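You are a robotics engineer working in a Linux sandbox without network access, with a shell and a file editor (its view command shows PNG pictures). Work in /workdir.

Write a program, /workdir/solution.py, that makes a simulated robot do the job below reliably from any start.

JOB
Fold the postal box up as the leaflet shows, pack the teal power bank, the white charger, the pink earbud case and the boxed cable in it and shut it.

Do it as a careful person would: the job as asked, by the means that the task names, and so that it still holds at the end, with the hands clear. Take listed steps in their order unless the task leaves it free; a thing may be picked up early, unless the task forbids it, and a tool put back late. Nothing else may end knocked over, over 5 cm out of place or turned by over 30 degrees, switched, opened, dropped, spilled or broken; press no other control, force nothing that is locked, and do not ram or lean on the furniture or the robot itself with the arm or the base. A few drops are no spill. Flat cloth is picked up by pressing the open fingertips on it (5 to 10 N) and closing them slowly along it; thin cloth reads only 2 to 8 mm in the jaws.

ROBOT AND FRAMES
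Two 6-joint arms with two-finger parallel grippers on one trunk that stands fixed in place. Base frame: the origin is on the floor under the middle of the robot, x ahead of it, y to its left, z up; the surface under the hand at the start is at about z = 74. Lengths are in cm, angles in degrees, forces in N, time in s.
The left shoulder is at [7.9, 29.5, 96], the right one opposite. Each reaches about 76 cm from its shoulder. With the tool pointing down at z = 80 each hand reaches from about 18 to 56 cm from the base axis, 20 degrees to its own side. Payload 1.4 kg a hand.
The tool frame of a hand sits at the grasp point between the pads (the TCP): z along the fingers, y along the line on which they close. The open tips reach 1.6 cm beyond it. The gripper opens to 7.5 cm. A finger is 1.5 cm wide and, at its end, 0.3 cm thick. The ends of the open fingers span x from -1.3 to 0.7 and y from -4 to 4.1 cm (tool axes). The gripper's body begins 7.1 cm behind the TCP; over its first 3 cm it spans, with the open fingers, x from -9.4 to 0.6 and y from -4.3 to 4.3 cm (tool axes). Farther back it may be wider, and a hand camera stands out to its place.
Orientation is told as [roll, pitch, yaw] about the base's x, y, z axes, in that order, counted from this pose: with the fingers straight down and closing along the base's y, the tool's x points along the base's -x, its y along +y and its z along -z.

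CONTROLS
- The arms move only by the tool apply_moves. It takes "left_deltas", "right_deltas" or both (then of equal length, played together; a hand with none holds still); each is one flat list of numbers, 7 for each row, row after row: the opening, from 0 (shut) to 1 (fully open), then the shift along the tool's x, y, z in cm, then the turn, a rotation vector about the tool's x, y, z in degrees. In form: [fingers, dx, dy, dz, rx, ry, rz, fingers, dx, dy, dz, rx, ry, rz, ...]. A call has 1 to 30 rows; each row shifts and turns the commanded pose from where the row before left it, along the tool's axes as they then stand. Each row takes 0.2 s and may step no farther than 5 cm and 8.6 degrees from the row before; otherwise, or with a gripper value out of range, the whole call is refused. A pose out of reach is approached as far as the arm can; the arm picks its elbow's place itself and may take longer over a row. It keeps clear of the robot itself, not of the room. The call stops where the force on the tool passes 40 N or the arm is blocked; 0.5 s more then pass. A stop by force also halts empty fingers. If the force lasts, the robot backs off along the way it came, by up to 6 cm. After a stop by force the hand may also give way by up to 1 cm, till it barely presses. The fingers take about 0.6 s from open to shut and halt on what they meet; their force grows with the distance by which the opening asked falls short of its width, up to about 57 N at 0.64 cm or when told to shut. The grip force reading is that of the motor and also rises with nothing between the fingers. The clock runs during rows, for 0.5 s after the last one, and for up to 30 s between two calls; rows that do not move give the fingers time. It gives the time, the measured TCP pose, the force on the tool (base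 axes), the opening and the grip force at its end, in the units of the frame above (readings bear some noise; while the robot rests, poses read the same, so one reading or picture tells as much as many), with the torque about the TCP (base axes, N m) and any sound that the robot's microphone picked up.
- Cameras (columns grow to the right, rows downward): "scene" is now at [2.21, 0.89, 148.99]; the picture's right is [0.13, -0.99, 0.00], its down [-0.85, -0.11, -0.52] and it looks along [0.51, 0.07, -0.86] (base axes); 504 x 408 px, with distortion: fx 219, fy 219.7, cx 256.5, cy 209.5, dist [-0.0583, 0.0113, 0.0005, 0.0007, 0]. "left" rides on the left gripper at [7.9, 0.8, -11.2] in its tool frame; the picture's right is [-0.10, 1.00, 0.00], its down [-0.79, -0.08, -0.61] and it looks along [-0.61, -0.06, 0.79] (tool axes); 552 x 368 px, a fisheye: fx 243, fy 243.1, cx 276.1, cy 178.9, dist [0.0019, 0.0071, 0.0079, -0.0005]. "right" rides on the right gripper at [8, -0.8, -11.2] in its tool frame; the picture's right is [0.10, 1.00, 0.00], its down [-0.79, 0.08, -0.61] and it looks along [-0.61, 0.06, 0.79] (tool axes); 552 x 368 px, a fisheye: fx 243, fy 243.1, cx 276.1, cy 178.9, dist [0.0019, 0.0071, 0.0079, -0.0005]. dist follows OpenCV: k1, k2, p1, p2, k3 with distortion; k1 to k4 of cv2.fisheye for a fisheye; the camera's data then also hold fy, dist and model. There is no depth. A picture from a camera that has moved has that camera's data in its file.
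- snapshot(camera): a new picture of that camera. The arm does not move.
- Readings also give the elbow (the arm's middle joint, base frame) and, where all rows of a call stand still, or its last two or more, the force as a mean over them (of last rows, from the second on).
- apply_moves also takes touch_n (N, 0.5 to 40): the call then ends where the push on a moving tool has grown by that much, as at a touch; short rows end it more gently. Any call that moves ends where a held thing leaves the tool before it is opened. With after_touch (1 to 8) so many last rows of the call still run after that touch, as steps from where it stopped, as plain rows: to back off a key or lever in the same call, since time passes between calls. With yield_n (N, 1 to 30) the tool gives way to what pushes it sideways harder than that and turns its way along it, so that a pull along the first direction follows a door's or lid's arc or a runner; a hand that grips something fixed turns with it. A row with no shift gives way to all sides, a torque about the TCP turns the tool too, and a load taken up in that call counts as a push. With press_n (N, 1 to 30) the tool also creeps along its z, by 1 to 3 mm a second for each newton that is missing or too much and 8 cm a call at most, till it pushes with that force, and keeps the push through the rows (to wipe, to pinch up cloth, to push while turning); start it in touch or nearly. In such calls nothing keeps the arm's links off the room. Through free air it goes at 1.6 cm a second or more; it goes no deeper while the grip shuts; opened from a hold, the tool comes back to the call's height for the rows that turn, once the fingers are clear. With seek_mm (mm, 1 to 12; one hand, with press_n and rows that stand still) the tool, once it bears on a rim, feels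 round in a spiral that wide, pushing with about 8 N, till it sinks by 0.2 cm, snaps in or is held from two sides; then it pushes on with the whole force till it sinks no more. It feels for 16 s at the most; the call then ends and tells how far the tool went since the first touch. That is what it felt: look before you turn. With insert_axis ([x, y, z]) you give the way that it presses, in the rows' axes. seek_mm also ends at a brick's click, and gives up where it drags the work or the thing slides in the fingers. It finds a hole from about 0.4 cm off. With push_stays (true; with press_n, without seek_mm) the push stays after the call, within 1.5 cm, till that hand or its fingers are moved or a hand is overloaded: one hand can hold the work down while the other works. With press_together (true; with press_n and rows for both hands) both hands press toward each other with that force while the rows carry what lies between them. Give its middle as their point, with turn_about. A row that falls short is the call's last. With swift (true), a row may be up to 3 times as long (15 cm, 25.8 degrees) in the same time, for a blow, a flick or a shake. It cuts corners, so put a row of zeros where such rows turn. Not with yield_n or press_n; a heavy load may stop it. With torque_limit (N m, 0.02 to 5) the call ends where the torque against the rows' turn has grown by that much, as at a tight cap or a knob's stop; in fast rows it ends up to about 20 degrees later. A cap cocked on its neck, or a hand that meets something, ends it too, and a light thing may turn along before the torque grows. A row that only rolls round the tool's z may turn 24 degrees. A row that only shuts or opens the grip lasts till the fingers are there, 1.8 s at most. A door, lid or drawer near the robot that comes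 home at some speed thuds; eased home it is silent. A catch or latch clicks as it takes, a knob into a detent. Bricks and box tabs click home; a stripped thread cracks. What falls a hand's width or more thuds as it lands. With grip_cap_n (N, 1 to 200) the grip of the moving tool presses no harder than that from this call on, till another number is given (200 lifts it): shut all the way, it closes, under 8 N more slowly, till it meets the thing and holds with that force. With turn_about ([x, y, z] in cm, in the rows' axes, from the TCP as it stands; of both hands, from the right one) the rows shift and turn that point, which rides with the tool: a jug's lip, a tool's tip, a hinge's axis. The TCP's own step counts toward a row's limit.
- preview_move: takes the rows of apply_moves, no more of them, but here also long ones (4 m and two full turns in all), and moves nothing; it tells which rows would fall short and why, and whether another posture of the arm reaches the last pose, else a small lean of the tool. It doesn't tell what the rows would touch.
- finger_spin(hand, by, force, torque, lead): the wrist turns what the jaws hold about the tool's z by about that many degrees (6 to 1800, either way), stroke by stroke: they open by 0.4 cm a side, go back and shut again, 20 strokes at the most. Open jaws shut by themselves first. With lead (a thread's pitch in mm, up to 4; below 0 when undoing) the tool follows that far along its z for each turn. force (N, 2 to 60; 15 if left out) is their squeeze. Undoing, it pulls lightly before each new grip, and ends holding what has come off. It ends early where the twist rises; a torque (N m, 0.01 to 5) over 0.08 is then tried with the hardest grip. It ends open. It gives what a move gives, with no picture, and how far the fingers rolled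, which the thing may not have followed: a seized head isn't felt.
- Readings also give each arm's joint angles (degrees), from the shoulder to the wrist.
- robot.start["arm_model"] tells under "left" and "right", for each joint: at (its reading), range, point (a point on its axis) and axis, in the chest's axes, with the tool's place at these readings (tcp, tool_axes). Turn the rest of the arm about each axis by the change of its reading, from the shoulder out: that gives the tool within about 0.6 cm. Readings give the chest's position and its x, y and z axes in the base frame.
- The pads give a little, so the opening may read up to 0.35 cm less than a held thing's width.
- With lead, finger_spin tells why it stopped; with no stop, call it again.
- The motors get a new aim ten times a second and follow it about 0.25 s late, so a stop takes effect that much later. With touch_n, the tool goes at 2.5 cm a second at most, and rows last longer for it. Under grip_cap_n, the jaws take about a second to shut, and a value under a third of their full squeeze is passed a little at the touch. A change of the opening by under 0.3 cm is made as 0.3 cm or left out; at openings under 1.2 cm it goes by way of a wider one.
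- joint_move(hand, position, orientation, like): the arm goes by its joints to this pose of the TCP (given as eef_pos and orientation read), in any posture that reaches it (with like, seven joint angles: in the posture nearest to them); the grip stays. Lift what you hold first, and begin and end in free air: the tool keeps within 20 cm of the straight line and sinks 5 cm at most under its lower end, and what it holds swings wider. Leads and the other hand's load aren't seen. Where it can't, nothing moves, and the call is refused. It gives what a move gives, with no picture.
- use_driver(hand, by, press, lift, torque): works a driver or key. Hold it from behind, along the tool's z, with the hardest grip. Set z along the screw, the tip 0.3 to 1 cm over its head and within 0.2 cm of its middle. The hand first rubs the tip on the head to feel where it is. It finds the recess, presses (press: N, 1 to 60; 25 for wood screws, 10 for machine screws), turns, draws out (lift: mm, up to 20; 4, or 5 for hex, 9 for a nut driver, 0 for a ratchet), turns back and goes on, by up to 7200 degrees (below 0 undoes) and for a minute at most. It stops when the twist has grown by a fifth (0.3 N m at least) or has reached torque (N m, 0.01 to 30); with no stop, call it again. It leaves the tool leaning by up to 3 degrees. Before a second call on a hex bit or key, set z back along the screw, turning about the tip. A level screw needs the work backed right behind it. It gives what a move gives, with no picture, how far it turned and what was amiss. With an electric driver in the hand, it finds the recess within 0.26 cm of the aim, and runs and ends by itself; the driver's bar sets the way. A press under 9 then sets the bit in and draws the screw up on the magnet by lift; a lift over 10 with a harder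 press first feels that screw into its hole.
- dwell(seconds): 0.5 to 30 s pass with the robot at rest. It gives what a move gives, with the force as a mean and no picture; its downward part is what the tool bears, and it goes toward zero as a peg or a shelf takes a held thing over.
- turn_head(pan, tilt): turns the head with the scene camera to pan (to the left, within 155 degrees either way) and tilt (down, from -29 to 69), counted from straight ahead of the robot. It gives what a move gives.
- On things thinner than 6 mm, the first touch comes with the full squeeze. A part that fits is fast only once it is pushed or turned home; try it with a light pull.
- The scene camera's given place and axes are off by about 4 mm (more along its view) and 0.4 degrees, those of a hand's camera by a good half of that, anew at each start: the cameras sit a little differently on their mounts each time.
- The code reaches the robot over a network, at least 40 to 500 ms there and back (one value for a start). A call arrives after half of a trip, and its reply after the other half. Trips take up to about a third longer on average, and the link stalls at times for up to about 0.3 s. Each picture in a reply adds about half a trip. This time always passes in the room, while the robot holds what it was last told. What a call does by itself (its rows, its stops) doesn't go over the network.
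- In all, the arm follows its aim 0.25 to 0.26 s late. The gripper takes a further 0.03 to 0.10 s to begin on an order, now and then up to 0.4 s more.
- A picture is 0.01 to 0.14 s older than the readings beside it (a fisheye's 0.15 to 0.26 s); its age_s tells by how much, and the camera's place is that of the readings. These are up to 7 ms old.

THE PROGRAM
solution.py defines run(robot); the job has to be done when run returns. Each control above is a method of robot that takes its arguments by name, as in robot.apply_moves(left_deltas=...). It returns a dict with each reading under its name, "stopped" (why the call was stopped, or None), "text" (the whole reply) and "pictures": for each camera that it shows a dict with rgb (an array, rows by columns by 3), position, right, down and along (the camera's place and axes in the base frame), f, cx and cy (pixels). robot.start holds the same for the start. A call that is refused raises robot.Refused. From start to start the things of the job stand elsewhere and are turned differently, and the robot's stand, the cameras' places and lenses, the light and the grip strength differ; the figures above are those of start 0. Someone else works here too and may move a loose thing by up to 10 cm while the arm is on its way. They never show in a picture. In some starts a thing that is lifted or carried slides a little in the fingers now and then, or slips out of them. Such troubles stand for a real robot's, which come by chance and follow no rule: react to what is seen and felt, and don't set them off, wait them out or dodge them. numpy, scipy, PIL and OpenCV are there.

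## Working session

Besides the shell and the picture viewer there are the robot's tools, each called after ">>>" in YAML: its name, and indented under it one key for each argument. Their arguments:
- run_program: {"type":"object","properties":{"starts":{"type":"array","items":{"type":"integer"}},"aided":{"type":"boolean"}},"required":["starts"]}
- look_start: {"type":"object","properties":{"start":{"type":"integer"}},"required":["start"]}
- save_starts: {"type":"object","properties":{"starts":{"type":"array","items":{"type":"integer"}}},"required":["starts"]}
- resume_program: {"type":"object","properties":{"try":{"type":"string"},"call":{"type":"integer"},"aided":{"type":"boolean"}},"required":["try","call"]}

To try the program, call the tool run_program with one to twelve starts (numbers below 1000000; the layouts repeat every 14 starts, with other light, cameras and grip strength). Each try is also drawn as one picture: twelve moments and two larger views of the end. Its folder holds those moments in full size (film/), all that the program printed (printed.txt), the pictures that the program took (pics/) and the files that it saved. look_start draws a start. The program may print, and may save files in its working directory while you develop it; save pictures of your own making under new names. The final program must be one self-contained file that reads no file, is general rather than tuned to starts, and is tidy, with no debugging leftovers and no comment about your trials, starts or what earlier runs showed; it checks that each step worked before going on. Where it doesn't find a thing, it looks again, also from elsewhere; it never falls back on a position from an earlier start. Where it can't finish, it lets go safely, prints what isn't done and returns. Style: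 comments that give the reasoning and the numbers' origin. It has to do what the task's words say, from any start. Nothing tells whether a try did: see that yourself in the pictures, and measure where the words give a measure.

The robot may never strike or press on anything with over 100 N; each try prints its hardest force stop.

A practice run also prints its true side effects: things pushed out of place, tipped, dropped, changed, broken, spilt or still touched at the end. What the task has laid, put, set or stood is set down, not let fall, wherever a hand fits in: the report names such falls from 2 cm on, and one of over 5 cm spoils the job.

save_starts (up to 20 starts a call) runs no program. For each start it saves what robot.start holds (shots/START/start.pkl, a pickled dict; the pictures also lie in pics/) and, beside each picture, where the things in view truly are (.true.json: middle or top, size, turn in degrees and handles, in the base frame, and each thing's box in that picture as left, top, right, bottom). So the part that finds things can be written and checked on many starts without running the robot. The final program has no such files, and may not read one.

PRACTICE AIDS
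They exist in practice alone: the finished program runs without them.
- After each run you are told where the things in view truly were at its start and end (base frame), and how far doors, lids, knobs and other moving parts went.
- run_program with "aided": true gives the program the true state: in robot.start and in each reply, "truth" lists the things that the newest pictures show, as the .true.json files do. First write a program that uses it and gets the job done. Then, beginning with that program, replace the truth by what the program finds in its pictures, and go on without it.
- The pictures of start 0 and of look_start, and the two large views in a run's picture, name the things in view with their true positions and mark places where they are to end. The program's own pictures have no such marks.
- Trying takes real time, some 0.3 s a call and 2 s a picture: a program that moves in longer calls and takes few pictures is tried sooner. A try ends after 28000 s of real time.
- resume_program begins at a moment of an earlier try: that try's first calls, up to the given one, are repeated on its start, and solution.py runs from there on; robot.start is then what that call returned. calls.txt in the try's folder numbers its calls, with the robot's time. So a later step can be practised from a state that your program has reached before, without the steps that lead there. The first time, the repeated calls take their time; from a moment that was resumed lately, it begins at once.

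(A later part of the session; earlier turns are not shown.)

```bash
cd /workdir && ls && cat tmp/e.py && cat mk.sh && wc -l src/*.py && ls runs | tail -12
```

```text
__pycache__
dev
mk.sh
pics
rs.sh
runs
shots
solution.py
src
src_078
start0
tmp
def run(robot):
    DEV.update(loud=False, steps=False, quiet=False, maxstops=8)
    job = Job(Spy(robot)); job.survey(); brief(f'edge {job.edge}')
    k = int(job.edge * 4) % 2
    for name, x0 in (('near side', max(39, job.edge + 16)), ('far side', 38)):
        DEV['rub'] = (4, (14, 22)[k], 10); k = 1 - k; stage(job, name); brief(DEV['rub'])
        for n in range(3):
            job.inspect(name, spread=0.1); brief(f'{job.blank.bent[name]:.0f}({job.blank.x:.0f},{job.blank.yaw:.0f})')
            if job.blank.bent[name] > 60: break
            x, y = job.spot(x0, -15, job.blank.yaw)
            if np.hypot(x - job.blank.x, y - job.blank.y) > 2: job.drag(x, y); job.inspect(name, spread=0.1)
            DEV['steps'] = job.blank.bent[name] > 4 and n == 1
            job.stroke(name); DEV['steps'] = False
        else: cheat(job); brief(tell(name))
#!/bin/bash
# mk.sh experiment.py : builds solution.py from the parts and an experiment
cd /workdir; cat src/[a-x]_*.py src/y_dev.py $1 > solution.py; python -m py_compile solution.py
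  105 src/a_geom.py
  316 src/b_see.py
  143 src/c_move.py
  227 src/d_crease.py
  178 src/k_job.py
  215 src/m_fold.py
   61 src/p_pack.py
   20 src/t_run.py
  128 src/y_dev.py
 1393 total
078_start2
078_start6
079_start0
079_start13
079_start2
079_start5
079_start6
079_start9
080_start0
080_start13
080_start2
080_start6
```

```bash
cd /workdir && cat src/a_geom.py src/c_move.py
```

```text
import cv2
import numpy as np
from scipy import ndimage
from scipy.spatial import distance
from scipy.spatial.transform import Rotation

# ---------------------------------------------------------------- geometry

X, Y, Z = np.eye(3)
TABLE = 74.0            # height of the work surface, as the task gives it
TIP = 1.6               # the fingertips reach this far beyond the TCP
SPAN = 7.5              # full opening of the gripper
DOWN = np.diag([-1., 1., -1.])      # tool axes at orientation [0, 0, 0]
SHOULDER = {'left': np.array([6., 30., 96.]), 'right': np.array([6., -30., 96.])}


def sin(deg):
    return np.sin(np.radians(deg))


def cos(deg):
    return np.cos(np.radians(deg))


def unit(v):
    return v / np.maximum(np.linalg.norm(v, axis=-1, keepdims=True), 1e-9)


def turn(vector):
    """Rotation matrix of a rotation vector given in degrees."""
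    return Rotation.from_rotvec(vector, degrees=True).as_matrix()


def turn_of(matrix):
    return Rotation.from_matrix(matrix).as_rotvec(degrees=True)


def wrist(hand, p, R):
    """The wrist's centre, from the first joint's axis (lengths from arm_model)."""
    return p - 16.63 * R[:, 2] - 4.4 * R[:, 0] - SHOULDER[hand]


def joints(hand, p, R):
    """Joint angles for a tool pose, the reach that the arm has left (cm), and each joint's
    line as a point and an axis."""
    side = 1 if hand == 'right' else -1
    w, z = wrist(hand, p, R), R[:, 2]
    out = unit(w * [1, 1, 0])
    across = np.cross(Z, out)
    pitch = np.degrees(np.arctan2(z @ out, z[2])) % 360
    sway = np.degrees(np.arcsin(np.clip(z @ across, -1, 1)))
    x, h = w @ out - 2 - 7.38 * sin(pitch), w[2] - 7.38 * cos(pitch)
    upper, fore, far = 26.4, 25.22, np.hypot(x, h)
    bend = np.degrees(np.arccos(np.clip((far**2 - upper**2 - fore**2) / (2 * upper * fore), -1, 1)))
    lift = np.degrees(np.arctan2(x, h) - np.arctan2(fore * sin(bend), upper + fore * cos(bend)))
    front = cos(pitch) * out - sin(pitch) * Z
    roll = np.degrees(np.arctan2(front @ R[:, 1], front @ R[:, 0]))
    angles = [side * np.degrees(np.arctan2(w[1], w[0])), lift, bend + 13.75,
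              pitch - lift - bend - 13.75, 90 - side * sway, -side * roll]
    points = [0 * Z, 2 * out, (2 + upper * sin(lift)) * out + upper * cos(lift) * Z, (2 + x) * out + h * Z, w, w]
    return np.array(angles), upper + fore - far, (SHOULDER[hand] + points, np.array([Z, across, across, across, front, z]))


def pushing(hand, p, R, point, force):
    """The pose to ask for so that the soft arm stays at (p, R) while its `point` exerts `force`."""
    points, axes = joints(hand, p, R)[2]
    torques = np.sum(axes * np.cross(point - points, force), axis=1) / 100
    # degrees per N m, from the lag of the readings behind the command under load
    spins = axes * (torques * [0.16, 0.14, 0.17, 1.9, 1.9, 1.9])[:, None]
    return p + np.radians(np.cross(spins, p - points).sum(axis=0)), turn(spins.sum(axis=0)) @ R


def ease(hand, p, R):
    """Degrees between a pose and the nearest joint limit; negative if out of reach."""
    q, spare, _ = joints(hand, p, R)
    if spare <= 0:
        return 5 * spare
    return min(np.min(q - [-148, -88, 14, -88, 2, -118]), np.min([173, 118, 175, 88, 178, 118] - q))


# Points on the outside of a shut hand, in its own frame: the wedge of the fingers, the
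# corners of the gripper's body and the camera.
HAND = np.array([(x, s * (0.3 + 0.22 * d), TIP - d) for d in (1.5, 3, 4.5, 6.5) for x in (0.7, -0.8 - d) for s in (1, -1)]
                + [(x, y, -7.1) for x in (0.6, -9.4) for y in (4.3, -4.3)] + [(10, 0, -9.5), (7, 0, -9)])

# Balls that stand for an arm where the robot keeps the two apart, fitted to preview_move's
# answers: link (0 forearm, 1 wrist, 2 hand), centre in that link's axes, radius.
BALLS = np.array([(0, -2.8, 5.6, 2, 1.9), (0, -8, 0, 4, 3.5), (0, 1.7, 0, -1.1, 4.7), (1, -5.4, 0, -3.1, 3.2),
                  (1, 0.4, 0, 6.7, 3.4), (1, -1.9, 0, -0.4, 3.6), (2, -4.7, 0, -15.1, 3.3), (2, -8, 0, -9.6, 2.6),
                  (2, -6.7, 5.3, -9, 1.2), (2, -6.7, -5.3, -9, 1.2), (2, -2.6, 0, -6.3, 2.8), (2, 0, 0, 0.5, 1.3),
                  (2, 8.5, 0, -12, 2), (2, 3.9, 0, -12, 1.2)])


def balls(hand, p, R):
    points, axes = joints(hand, p, R)[2]
    links = [(points[k], np.c_[a, axes[1], np.cross(a, axes[1])])
             for k in (3, 4) for a in [unit(points[k] - points[k - 1])]] + [(p, R)]
    return np.array([links[int(b[0])][0] + links[int(b[0])][1] @ b[1:4] for b in BALLS])


def gap(one, other):
    """Room (cm) between two arms, each given by its balls; `other` may hold many poses."""
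    return np.min(np.linalg.norm(one[:, None] - other[..., None, :, :], axis=-1) - BALLS[:, 4] - BALLS[:, 4:])



# ---------------------------------------------------------------- the arms

class Trouble(Exception):
    """A step that could not be done."""


class Arms:
    """Moves the hands to true poses. The readings come from the motors and are some degrees
    off, so each hand carries a correction that its camera keeps up to date."""

    def __init__(self, robot):
        self.robot, self.reply = robot, dict(robot.start)
        self.aimed = {hand: self.read(hand) for hand in SHOULDER}
        self.opening = {hand: min(self.get(hand, 'gripper_width'), SPAN) for hand in SHOULDER}
        self.skew = {hand: np.zeros(3) for hand in SHOULDER}     # in the arm's upright plane
        self.slip = {hand: np.zeros(3) for hand in SHOULDER}
        self.mounts = {hand: [] for hand in SHOULDER}
        self.clicks = 0

    def get(self, hand, reading):
        return np.array(self.reply[f'{hand}_{reading}'], float)

    def read(self, hand):
        angles = self.get(hand, 'orientation')
        return self.get(hand, 'eef_pos'), Rotation.from_euler('xyz', angles, degrees=True).as_matrix() @ DOWN

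    @staticmethod
    def plane(hand, p, R):
        w = wrist(hand, p, R)
        return turn(Z * np.degrees(np.arctan2(w[1], w[0])))

    def true(self, hand, pose=None):
        p, R = pose or self.read(hand)
        return p + self.slip[hand], turn(self.plane(hand, p, R) @ self.skew[hand]) @ R

    def goal(self, hand):
        """The true pose that the hand was last sent to."""
        return self.true(hand, self.aimed[hand])

    def asked(self, hand, p, R):
        """What the motors must read for the hand to be truly at a pose."""
        return p - self.slip[hand], turn(-self.plane(hand, p, R) @ self.skew[hand]) @ R

    def ease(self, hand, p, R, *_):
        return ease(hand, *self.asked(hand, p, R))

    def tip(self, hand):
        p, R = self.true(hand)
        return p + TIP * R[:, 2]

    def view(self, hand):
        self.reply.update(self.robot.dwell(seconds=0.5))    # the picture is older than its pose
        picture = self.robot.snapshot(camera=hand)['pictures'][hand]
        tool = self.read(hand)
        view = View(picture, tool, self.get(hand, 'gripper_width'),
                    self.plane(hand, *tool) @ self.skew[hand], self.slip[hand])
        mount = view.find_mount() if view.opening > SPAN - 0.2 else None
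        if mount is not None:
            self.mounts[hand].append(mount)
        if self.mounts[hand]:
            view.mount = np.median(self.mounts[hand], axis=0)
        return view

    def learn(self, hand, view):
        self.skew[hand], self.slip[hand] = self.plane(hand, *view.tool).T @ view.skew, view.slip.copy()

    def move(self, paths, step=4.5, angle=8.3, still=0, **options):
        """Play lists of (position, axes, opening) waypoints, one list a hand. Gives None,
        or why the move ended early."""
        rows = {hand: [] for hand in paths}
        for k in range(max(map(len, paths.values()))):
            legs, count = {}, 1
            for hand, path in paths.items():
                p, R, opening = path[min(k, len(path) - 1)]
                # the gripper ignores or rounds up changes under 0.3 cm
                if opening is not None and (abs(opening - self.opening[hand]) > 0.305 or opening == 0):
                    self.opening[hand] = float(np.clip(opening, 0, SPAN))
                p, R = self.asked(hand, p, R)
                legs[hand] = p - self.aimed[hand][0], turn_of(self.aimed[hand][1].T @ R)
                count = max(count, int(np.ceil(np.linalg.norm(legs[hand][0]) / step - 1e-6)),
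                            int(np.ceil(np.linalg.norm(legs[hand][1]) / angle - 1e-6)))
            for hand, (shift, spin) in legs.items():
                for _ in range(count):
                    p, R = self.aimed[hand]
                    rows[hand].append([self.opening[hand] / SPAN, *(R.T @ shift / count), *(spin / count)])
                    self.aimed[hand] = p + shift / count, R @ turn(spin / count)
        for hand in paths:
            rows[hand] += [[self.opening[hand] / SPAN, 0, 0, 0, 0, 0, 0]] * still
        for first in range(0, len(rows[hand]), 30):
            deltas = {hand + '_deltas': [float(x) for row in rows[hand][first:first + 30] for x in row] for hand in rows}
            self.reply.update(self.robot.apply_moves(**deltas, **options))
            self.clicks += sum(line.count('click') for line in self.reply['text'].split('\n') if 'heard' in line)
            short = [line for line in self.reply['text'].split('\n') if 'out of reach' in line]
            if self.reply['stopped'] or short:
                # the robot now counts its rows from where the hands have got to
                for hand in paths:
                    self.aimed[hand] = self.read(hand)
                stopnote(self.reply['stopped'] or short[0])  #D
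                return self.reply['stopped'] or short[0]
        return None

    def settle(self, hand, p, R, opening, lag=0., **options):
        """Go to a pose in free air, asking for as much more as the soft joints fall short by.
        Gives that extra, which also suits poses near by."""
        for _ in range(3):
            stopped = self.move({hand: [(p + lag, R, opening)]}, step=1.5, **options)
            miss = p - self.true(hand)[0]
            if stopped or np.linalg.norm(miss) < 0.2:
                break
            lag = lag + 0.8 * np.clip(miss, -1, 1)
        return lag

    def shift(self, hand, by, opening=None, **options):
        p, R = self.goal(hand)
        return self.move({hand: [(p + by, R, opening)]}, **options)

    def raised(self, hand, p, R, clear):
        """The pose lifted till both fingertips are `clear` cm over the table; where the arm
        can't do that, the hand tilts its wrist toward the shoulder."""
        tip = p + TIP * R[:, 2]
        for tilt in range(0, 61, 4):
            S = turn(-tilt * self.plane(hand, p, R)[:, 1]) @ R
            q = tip - TIP * S[:, 2] + max(0., TABLE + clear + SPAN / 2 * abs(S[2, 1]) - tip[2]) * Z
            if self.ease(hand, q, S) > 4:
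                return q, S
        return q + TIP * (S[:, 2] - R[:, 2]), R

    def route(self, hand, p, R, opening, clear):
        """Waypoints to a pose that keep the fingertips `clear` cm over the table on the way."""
        ends = [self.raised(hand, *pose, clear) for pose in (self.goal(hand), (p, R))]
        path = [(*ends[0], None)]
        rolls = [joints(hand, *pose)[0][5] for pose in ends]
        if abs(rolls[0] - rolls[1]) > 100:
            # the shortest turn might run into the last joint's stop
            middle = (ends[0][0] + ends[1][0]) / 2
            spin = np.mean(rolls) * (-1 if hand == 'right' else 1)
            path.append((*self.raised(hand, middle, self.plane(hand, middle, DOWN) @ turn(Z * spin) @ DOWN, clear), opening))
        return path + [(*ends[1], opening), (p, R, opening)]

    def travel(self, hand, p, R, opening, clear=9.):
        return self.move({hand: self.route(hand, p, R, opening, clear)})
```

```bash
cd /workdir && cat src/d_crease.py src/k_job.py
```

```text
# ---------------------------------------------------------------- creasing
# Card springs back by about half, so a flap that has to stand upright is first folded nearly
# flat. One hand does that: its inner finger holds the card down behind the crease, its outer
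# finger takes the flap's edge, and the hand rolls inward while the jaws close.

NOTCH = 0.31            # the smallest change of the opening that the gripper makes


def springs_back_to(peak):
    """Where a crease comes to rest after a bend to `peak` degrees (measured on this card)."""
    return max(0., 0.64 * (peak - 17))


def straddle(out, side, roll, lean=0.):
    """Tool axes with the jaws across a crease whose flap points along `out`: rolled inward
    about the crease by `roll`, leaning along it by `lean`; `side` picks the outer finger."""
    y = side * out
    return turn(np.cross(out, Z) * roll) @ turn(out * lean) @ np.c_[np.cross(Z, y), y, -Z]


def corner(radius, angle, inset, roll):
    """A point of the flap's outer face from the inner fingertip: along the jaws, and up the fingers."""
    x = radius * cos(angle) + CARD / 2 * sin(angle) + inset
    z = radius * sin(angle) - CARD / 2 * (1 + cos(angle))
    return x * cos(roll) + z * sin(roll), z * cos(roll) - x * sin(roll)


class Foothold:
    """A hand whose inner fingertip is pressed on one spot of the card and stays there, while
    the hand rolls, spins and closes about it."""

    def __init__(self, arms, hand, blank, spot, out, side, opening, roll=0., lean=0.):
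        self.arms, self.hand, self.blank, self.side = arms, hand, blank, side
        self.spot, self.out, self.opening, self.roll, self.lean = np.array([*spot[:2], CARD]), out, opening, roll, lean
        self.depth, self.push, self.borne = 0., 0., 1.      # borne: the inner finger's share of the push

    def pose(self, lift=0., push=0.):
        R = self.blank.axes() @ straddle(self.out, self.side, self.roll, self.lean)
        # a rolled finger stands on its back edge, 0.3 cm behind the pad
        heel = self.blank.world(self.spot - 0.28 * self.out + lift * Z)
        p = heel - R @ [0, -self.side * (self.opening / 2 + 0.28), TIP] + 0.75 * abs(sin(self.lean)) * Z
        load = heel + R[:, 1] * self.side * self.opening * (1 - self.borne)
        return (*pushing(self.hand, p, R, load, -Z * push), self.opening)

    def felt(self):
        return self.arms.get(self.hand, 'ft_force')[2]

    def bear(self, push):
        """Go to the present pose, pushing down with `push`. Gives the squeeze."""
        # the arm yields upward by 1 cm for about 45 N
        self.depth += np.clip((self.push - self.felt()) / 45, -0.3, 0.3) if self.push else 0.
        self.push = push
        stopped = self.arms.move({self.hand: [self.pose(-self.depth, push)]})
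        note(self)  #D
        if stopped:
            raise Trouble('the hand was stopped')
        return self.squeeze()

    def squeeze(self):
        """The outer pad's force. The jaws give 1 cm for 62 N, and on a rolled hand half of
        what the inner finger bears along them helps to close them."""
        give = self.arms.get(self.hand, 'gripper_width') - self.arms.opening[self.hand]
        grip = self.arms.get(self.hand, 'grip_force')
        return (grip if grip > 1 else min(62 * give, 0.)) + self.felt() * sin(max(self.roll, 0)) / 2

    def land(self, push, over):
        self.arms.travel(self.hand, *self.arms.raised(self.hand, *self.pose()[:2], over), self.opening, over)
        self.arms.move({self.hand: [self.pose(1.)]}, step=1.5)
        self.arms.move({self.hand: [self.pose(), self.pose(0, 0.7 * push)]}, step=0.3)
        self.push = push
        for _ in range(7):
            if abs(self.felt() - push) < 3:
                break
            self.bear(push)
        NOTE[1:] = [f'z{self.depth:.1f}']  #D

    def level(self):
        """Roll till both fingertips bear, as the torque about the TCP tells."""
        stride, last = 1.2, 0
        for _ in range(7):
            push, twist = (self.blank.axes().T @ self.arms.get(self.hand, k) for k in ('ft_force', 'ft_torque'))
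            share = 0.5 - (100 * twist @ np.cross(self.out, Z) - TIP * push @ self.out) / (max(push[2], 5) * self.opening)
            if 0.25 < share < 0.8:
                break
            way = 1 if share < 0.5 else -1
            stride /= 2 if way == -last or 0.1 < share < 0.9 else 1
            self.roll, last = self.roll + way * stride, way
            self.depth += np.radians(way * stride) * self.opening / 2
            self.bear(self.push)
            NOTE[-1] = f'({self.roll:.1f})'  #D

    def most_roll(self):
        """How far the wrist can roll here, with some degrees to spare."""
        now, best = self.roll, 20
        for self.roll in range(22, 58, 2):
            if min(self.arms.ease(self.hand, *self.pose(0.3, push)) for push in (0, 24)) < 3:
                break
            best = self.roll
        self.roll = now
        return best

    def rise(self, over):
        self.arms.move({self.hand: [self.pose(0.3), (*self.arms.raised(self.hand, *self.pose()[:2], over), None)]}, step=2.5)

    def leave(self, path, over):
        """Let go by way of `path`, open the jaws, and roll back while rising."""
        self.opening, self.roll = SPAN, min(self.roll, self.most_roll() - 6)
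        path = path + [self.pose(-self.depth, 6), self.pose(0.3)]
        self.roll = min(self.roll, 5.)
        self.arms.move({self.hand: path + [(*self.arms.raised(self.hand, *self.pose()[:2], over), SPAN)]}, step=2.5)


def lift_flap(foot, length, angle, inset):
    """Raise a flap by its edge, to about upright at best. Gives its angle and the inset.

    Up to about 40 degrees from the pad the edge sticks to it, so it is carried by rolling;
    beyond that it slides up the pad as the jaws close, with next to no grip force."""
    most, reach = foot.most_roll(), corner(length, angle, 0, 0)[0]
    # A closing step that makes the inner finger skid shakes the edge down a little. While the
    # edge is at the very tip, the stroke must get by on one hard squeeze.
    low = length * sin(angle) < 0.7
    foot.bear(7)
    foot.opening = min(foot.opening - NOTCH, reach + inset - 0.05)
    foot.bear(7)
    squeeze = foot.bear(17 if low else 24)
    for _ in range(4 if angle < 36 else 0):
        if squeeze > (9 if low else 3.5):
            break
        foot.opening -= NOTCH
        squeeze = foot.bear(foot.push)
    if angle < 36:
        inset = foot.arms.get(foot.hand, 'gripper_width') - reach
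    on_pad, foot.borne, angles = corner(length, angle, inset, foot.roll)[1], 1., np.arange(0., 100.)
    slack = 0.
    while angle < (84 if foot.roll < 20 else 78) and foot.opening > 3:
        # far rolled, friction in the jaws hides the squeeze: go by how the span has shrunk
        closing = squeeze < (7 if low else 4.5) if foot.roll < 20 or low else slack > 0.12
        if closing and low or foot.roll >= most:
            break
        if closing:
            foot.opening -= NOTCH
            foot.roll = min(most, foot.roll + (2.5 if angle - foot.roll < 45 and foot.roll > 1 else 0))
        else:
            foot.roll = min(most, foot.roll + (6 if squeeze > 10 else 3.5))
        squeeze, width = foot.bear(24), foot.arms.get(foot.hand, 'gripper_width')
        if closing and squeeze < 4.5 and angle - foot.roll > 33:
            angle = max(angle, angles[corner(length, angles, inset, foot.roll)[0] > width].max(initial=0))
            on_pad = corner(length, angle, inset, foot.roll)[1]
        else:
            height = on_pad * cos(foot.roll) + width * sin(foot.roll) + 0.2
            angle = max(angle, np.degrees(np.arcsin(min(height / length, 0.997))))
            if closing or foot.roll < 20:
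                inset = min(inset, (width - corner(length, angle, 0, foot.roll)[0]) / cos(foot.roll))
        slack = width - corner(length, angle, inset, foot.roll)[0]
        NOTE[-1] += f'~{angle:.0f};'  #D
    return angle, inset


def work_up(foot, length, angle, inset, force=14., swing=10.):
    """Raise a flap whose edge is already on the pad. Under a plain squeeze the edge sticks
    there, so the outer finger rubs to and fro along it, which frees it to slide upward."""
    out, reach = foot.out, corner(length, angle, 0, 0)[0]
    foot.opening = min(foot.opening - NOTCH, reach + inset - 0.05)
    squeeze = foot.bear(24)
    for _ in range(3):
        if squeeze > 3.5:
            break
        foot.opening -= NOTCH
        squeeze = foot.bear(24)
    inset = foot.arms.get(foot.hand, 'gripper_width') - reach
    for _ in range(14):
        if angle > 56:
            break
        if squeeze < force - 8:
            foot.opening -= NOTCH
        path = []
        for spin in (swing, swing, 0, 0) * 2:
            # this way round, the finger's upright edge does the rubbing
            foot.out = turn(Z * spin * foot.side) @ out
            path.append(foot.pose(-foot.depth, 24))
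        if foot.arms.move({foot.hand: path}):
            raise Trouble('the hand was stopped')
        squeeze = foot.squeeze()
        angle = np.degrees(np.arccos(np.clip((foot.arms.get(foot.hand, 'gripper_width') - inset) / length, 0, 1)))
        note(foot); NOTE[-1] += f'~{angle:.0f};'  #D
    return angle, inset


def fold_over(foot, length, angle, inset, peak):
    """Push a raised flap over: first the outer pad bears on its edge, then the fingertip on its
    face, at about 0.6 of its length. Gives the angle reached and the way back."""
    most, back = min(foot.most_roll(), 42), []
    for aim in np.arange(angle + 1, peak + 1):
        x, z = corner(0.62 * length, max(aim, 115), inset, 0)
        roll = min(most, np.degrees(np.arctan2(z, x)), max(foot.roll, aim - 68), foot.roll + 8)
        if aim - roll < 90:
            width = corner(length, aim, inset, roll)[0]
        elif aim > 160:
            width = np.hypot(x, z)
        else:
            width = (inset * sin(aim) + CARD / 2 * (1 + cos(aim))) / sin(aim - roll)
        if aim - roll > 90 and corner(length, aim, inset, roll)[0] < 0.6:
            break       # the edge would meet the inner finger
        if width < foot.opening - NOTCH or abs(roll - foot.roll) > 6 and aim > 120 or aim + 1 > peak:
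            foot.roll, foot.opening = roll, width if width < foot.opening - NOTCH else foot.opening
            foot.borne = np.interp(aim, [110, 175], [1, 0.5])
            if foot.bear(22) > 22:
                break
            angle = aim
            back.insert(0, (aim, foot.pose(-foot.depth, 10), foot.roll))
            NOTE[-1] += f'~{angle:.0f};'  #D
    back = [step for step in back if step[0] > 110][1::2]
    if back:
        foot.roll, foot.opening = back[-1][2], back[-1][1][2]
    return angle, [step[1] for step in back]


# Flaps that are creased on the table: the point of the crease where the hand works, the
# flap's length, which finger is the outer one, and how far it is bent in the end.
FLAPS = {'near side': ((-9.15, -4), 4.85, 1, 142), 'far side': ((9.15, -4), 4.85, -1, 142),
         'near wing': ((-8.74, -23), 3.96, 1, 172), 'far wing': ((8.74, -23), 3.96, 1, 172),
         'tuck': ((0, -29.8), 4.1, -1, 104), 'inner wall': ((-1, 13.8), 4.82, 1, 0)}

# The outer fingertip's way round an ear's hinge: inward of it, beyond it, roll and lean.
EAR_WALK = [(-1.3, 2.6, 2, 0), (-0.4, 3.6, 2, 0), (0.7, 3.8, 2, 0), (1.8, 3.6, 2, 0), (2.8, 3.2, 2, 0), (3.5, 2.6, 3, 0), (4, 1.6, 7, 0),
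            (4.2, 0.5, 10, 0), (4.1, -0.5, 13, 5), (3.9, -1.4, 15, 10), (3.4, -2.1, 17, 15), (2.9, -2.6, 18, 20), (2.2, -3.1, 19, 22)]

# ---------------------------------------------------------------- the job

class Job:
    def __init__(self, robot):
        self.robot, self.arms, self.blank = robot, Arms(robot), None
        self.edge, self.tray = None, None

    def survey(self):
        """With the hands out of the way, find the blank, the table's edge and the tray."""
        self.park('left', 'right')
        view = View(self.robot.snapshot(camera='scene')['pictures']['scene'])
        blank, _ = search(view, Blank(43, -13, 0), 16, range(-30, 31, 3))
        self.blank, share = fit(view, blank, reaches=(5, 3, 3))
        seen('scene', view, self.blank, share)  #D
        self.edge, self.tray = table_edge(view, self.blank), tray_outline(view)
        self.hover('near side', inward=11)
        self.look('right', first=True)

    def spot(self, x, y, yaw):
        """The place nearest to a wanted one where the box's floor is on the table and the
        card keeps 3 cm from the tray."""
        blank = Blank(max(x, self.edge + 7), y, yaw, self.blank.bent)
        while distance.cdist(np.vstack([rim[0] for rim in blank.rims()])[:, :2], self.tray).min() < 3:
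            blank.y -= 0.5
        return blank.x, blank.y

    def look(self, hand, loose=None, first=False):
        """Place the blank afresh, as the hand's own camera sees it."""
        view = self.arms.view(hand)
        if first:
            blank, share = fit(view, self.blank, loose, 0.6, 0.5, 4., (28, 20, 14, 9, 5, 3, 3))
        else:
            near, _ = search(view, self.blank, 4, (-4, 0, 4))
            if 'postal box' in TRUTH: near = Blank(*TRUTH['postal box']['centre'][:2], TRUTH['postal box']['yaw'] % 360 - 180, self.blank.bent)  #D
            blank, share = fit(view, near, loose, reaches=(20, 14, 9, 5, 3, 3))
        seen(hand, view, blank, share, loose)  #D
        self.blank = blank
        self.arms.learn(hand, view)
        return share

    def stroke(self, name, hand='right'):
        """Bend one flap further, with one hand."""
        out, (crease, length, side, peak) = np.array([*PANELS[name][2], 0.]), FLAPS[name]
        angle = start = max(self.angle(name), 0.)
        height, reach = length * sin(start), corner(length, start, 0, 0)[0]
        # close to the crease the span from the inner finger to the edge hardly changes
        inset = 1.0 if height < 0.7 else min(7.0 - reach, length + 0.9)
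        opening = min(SPAN, inset + reach + 0.6 + start / 60)
        roll = -np.degrees(CARD / opening) if start < 50 else 2.
        foot = Foothold(self.arms, hand, self.blank, [*crease, 0] - out * inset, out, side, opening, roll)
        foot.borne, back = 0.5 if start < 50 else 1., []
        NOTE[:] = [f'{name} from {start:.1f} d{inset:.1f}']; DEV['flap'] = name.replace('inner wall', 'wall top,inner wall')  #D
        try:
            foot.land(17, height + 1.5)
            if start < 50:
                foot.level()
                if start > DEV.get('rub', (99,))[0]: angle, inset = work_up(foot, length, start, inset, *DEV['rub'][1:])
                else: angle, inset = lift_flap(foot, length, start, inset)
            if angle - foot.roll > 44 and foot.roll < 20:
                angle, back = fold_over(foot, length, angle, inset, peak)
        except Trouble:
            pass        # the next look tells what came of it
        foot.leave(back, length + 1)
        self.blank.bent[name.replace('inner wall', 'wall top')] = max(start, springs_back_to(angle))
        log(*NOTE, f'peak {angle:.0f}')  #D

    def hover(self, name, inward=6.):
        """Bring the right hand over the card inside of a flap, from where the flap's edge
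        stands out against the table."""
        out, (crease, length, side, _) = np.array([*PANELS[name][2], 0.]), FLAPS[name]
        R = self.blank.axes() @ straddle(out, side, 0)
        spot = self.blank.world(np.array([*crease, 2]) - out * inward)
        self.arms.travel('right', *self.arms.raised('right', spot, R, 7), SPAN, clear=7)

    def inspect(self, name, spread=8., inward=6.):
        self.hover(name, inward)
        cheat(self)  #D
        return self.look('right', {name: spread})

    def drag(self, x, y, hand='right'):
        """Slide the blank: the fingertips hold on card better than card does on the table."""
        by = np.array([x - self.blank.x, y - self.blank.y, 0])
        foot = Foothold(self.arms, hand, self.blank, (-2, -4), X, -1, 3.)
        foot.borne = 0.5
        NOTE[:] = ['drag']; DEV['flap'] = 'floor'  #D
        foot.land(10, 7)
        foot.blank = self.blank = Blank(x, y, self.blank.yaw, self.blank.bent)
        p, R, opening = foot.pose(-foot.depth, 10)
        self.arms.move({hand: [(p + unit(by), R, opening)]}, step=1.5)
        # the soft arm trails by some 2 cm
        self.arms.shift(hand, 1.3 * (foot.pose()[0] - self.arms.true(hand)[0]) * [1, 1, 0], step=1.)
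        self.arms.move({hand: [(p, R, opening)]})
        foot.rise(7)
        log(*NOTE, by.round(1))  #D

    def place(self, x, y, yaw, hand='right'):
        """Move and turn the blank by its raised near side."""
        angle = self.blank.bent['near side']

        def grip(blank, rise, opening):
            R = blank.axes() @ straddle(-X, 1, angle - 90)
            return blank.world([-9.15 - 3.6 * cos(angle), -2, 3.6 * sin(angle)]) + rise * Z, R, opening

        goal = Blank(x, y, yaw, self.blank.bent)
        self.arms.travel(hand, *grip(self.blank, 3.5, 3.), clear=6)
        self.arms.move({hand: [grip(self.blank, 0, 3.)]}, step=1.5)
        self.arms.move({hand: [grip(self.blank, 0, 0)]}, still=3)
        self.arms.move({hand: [grip(self.blank, 0.3, 0), grip(goal, 0.3, 0), grip(goal, 0, 0)]}, step=1.5, angle=3)
        self.arms.move({hand: [grip(goal, 0, 3.)]}, still=2)
        self.arms.move({hand: [grip(goal, 4.5, 3.)]}, step=2.5)
        self.blank = goal

    def angle(self, name):
        return self.blank.bent[name] + self.blank.bent['wall top'] * (name == 'inner wall')

    def crease(self, name, enough):
        """Bend a flap stroke by stroke till it stays at `enough` degrees."""
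        self.inspect(name, spread=0.1)
        stage(self, name)  #D
        for _ in range(18):
            if self.angle(name) >= enough:
                return
            x, y = self.spot(max(39, self.edge + 11) if 'near' in name else 39, -14, self.blank.yaw)
            if np.hypot(x - self.blank.x, y - self.blank.y) > 2.5:
                self.drag(x, y)
                self.inspect(name, spread=0.1)
            self.stroke(name)
            expected = self.blank.bent[name]  #D
            self.inspect(name, spread=0.1)
            log(f'      -> {self.angle(name):.0f} expected {expected:.0f}'); brief(f'{self.angle(name):.0f}')  #D
        if self.angle(name) < enough:
            raise Trouble(f'the {name} does not stay bent')

    def park(self, *hands):
        for hand in hands:
            self.arms.travel(hand, np.array([30., 1.1 * SHOULDER[hand][1], 93.]), DOWN, SPAN)

    def fold_ear(self, name, hand='right'):
        """With the inner fingertip on the card just beyond the ear's sweep, walk the outer one
        round the ear's hinge. For an ear that is already bent, the whole figure lies further on."""
        end, which, _ = name.split()
        su, sv = 1 if end == 'far' else -1, 1 if which == 'front' else -1
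        tilt, start = cos(self.blank.bent[end + ' side']), self.blank.bent[name]

        def walk(side, ahead):
            """A finger is a wedge with one upright edge. That edge leads at first; later the
            hand leans so that neither edge touches the ear close to its hinge."""
            def spot(a, b):
                a, b = a * cos(ahead) + b * sin(ahead), b * cos(ahead) - a * sin(ahead)
                return np.array([su * (9.15 + 4 * tilt - a), sv * (8.31 + b), 0])

            angles = ahead + np.degrees(np.arctan2(*np.array(EAR_WALK)[:, :2].T))
            heel, feet = spot(6.2, 2.5), []
            for a, b, roll, lean in EAR_WALK[max(0, np.sum(angles < start - 18) - 1):np.sum(angles < 162) + 1]:
                reach = spot(a, b) - heel
                feet.append(Foothold(self.arms, hand, self.blank, heel, unit(reach), side,
                                     min(SPAN, np.linalg.norm(reach) / cos(roll)), roll,
                                     -side * (lean if side == -su * sv else 40 - lean)))
            return feet

        def room(feet):
            return min(10, *(self.arms.ease(hand, *foot.pose()) for foot in feet)) - 0.5 * feet[0].side * su * sv

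        aheads = [a for a in range(25, 86, 10) if a < start + 8] or [0]
        feet = max((walk(side, ahead) for ahead in aheads for side in (1, -1)), key=room)
        if DEV.get('dry'): return round(room(feet)), feet[0].side, feet[0].spot[:2].round(1), len(feet)  #D
        NOTE[:] = [f'{name} side {feet[0].side} {room(feet):.0f} {feet[0].spot[:2].round(1)}']; DEV['flap'] = name  #D
        foot, back = feet[0], []
        foot.land(18, 6)
        for step in feet[1:]:
            foot.out, foot.opening, foot.roll, foot.lean = step.out, step.opening, step.roll, step.lean
            foot.bear(18)
            back.insert(0, foot.pose(-foot.depth, 18))
        # the ear follows the finger back: a flap that snaps free overshoots
        back = back[1:7]
        self.arms.move({hand: back + [(*self.arms.raised(hand, *back[-1][:2], 6.5), None)]}, step=2.5)
        log(*NOTE, '->', tell(name, end + ' side'))  #D
```

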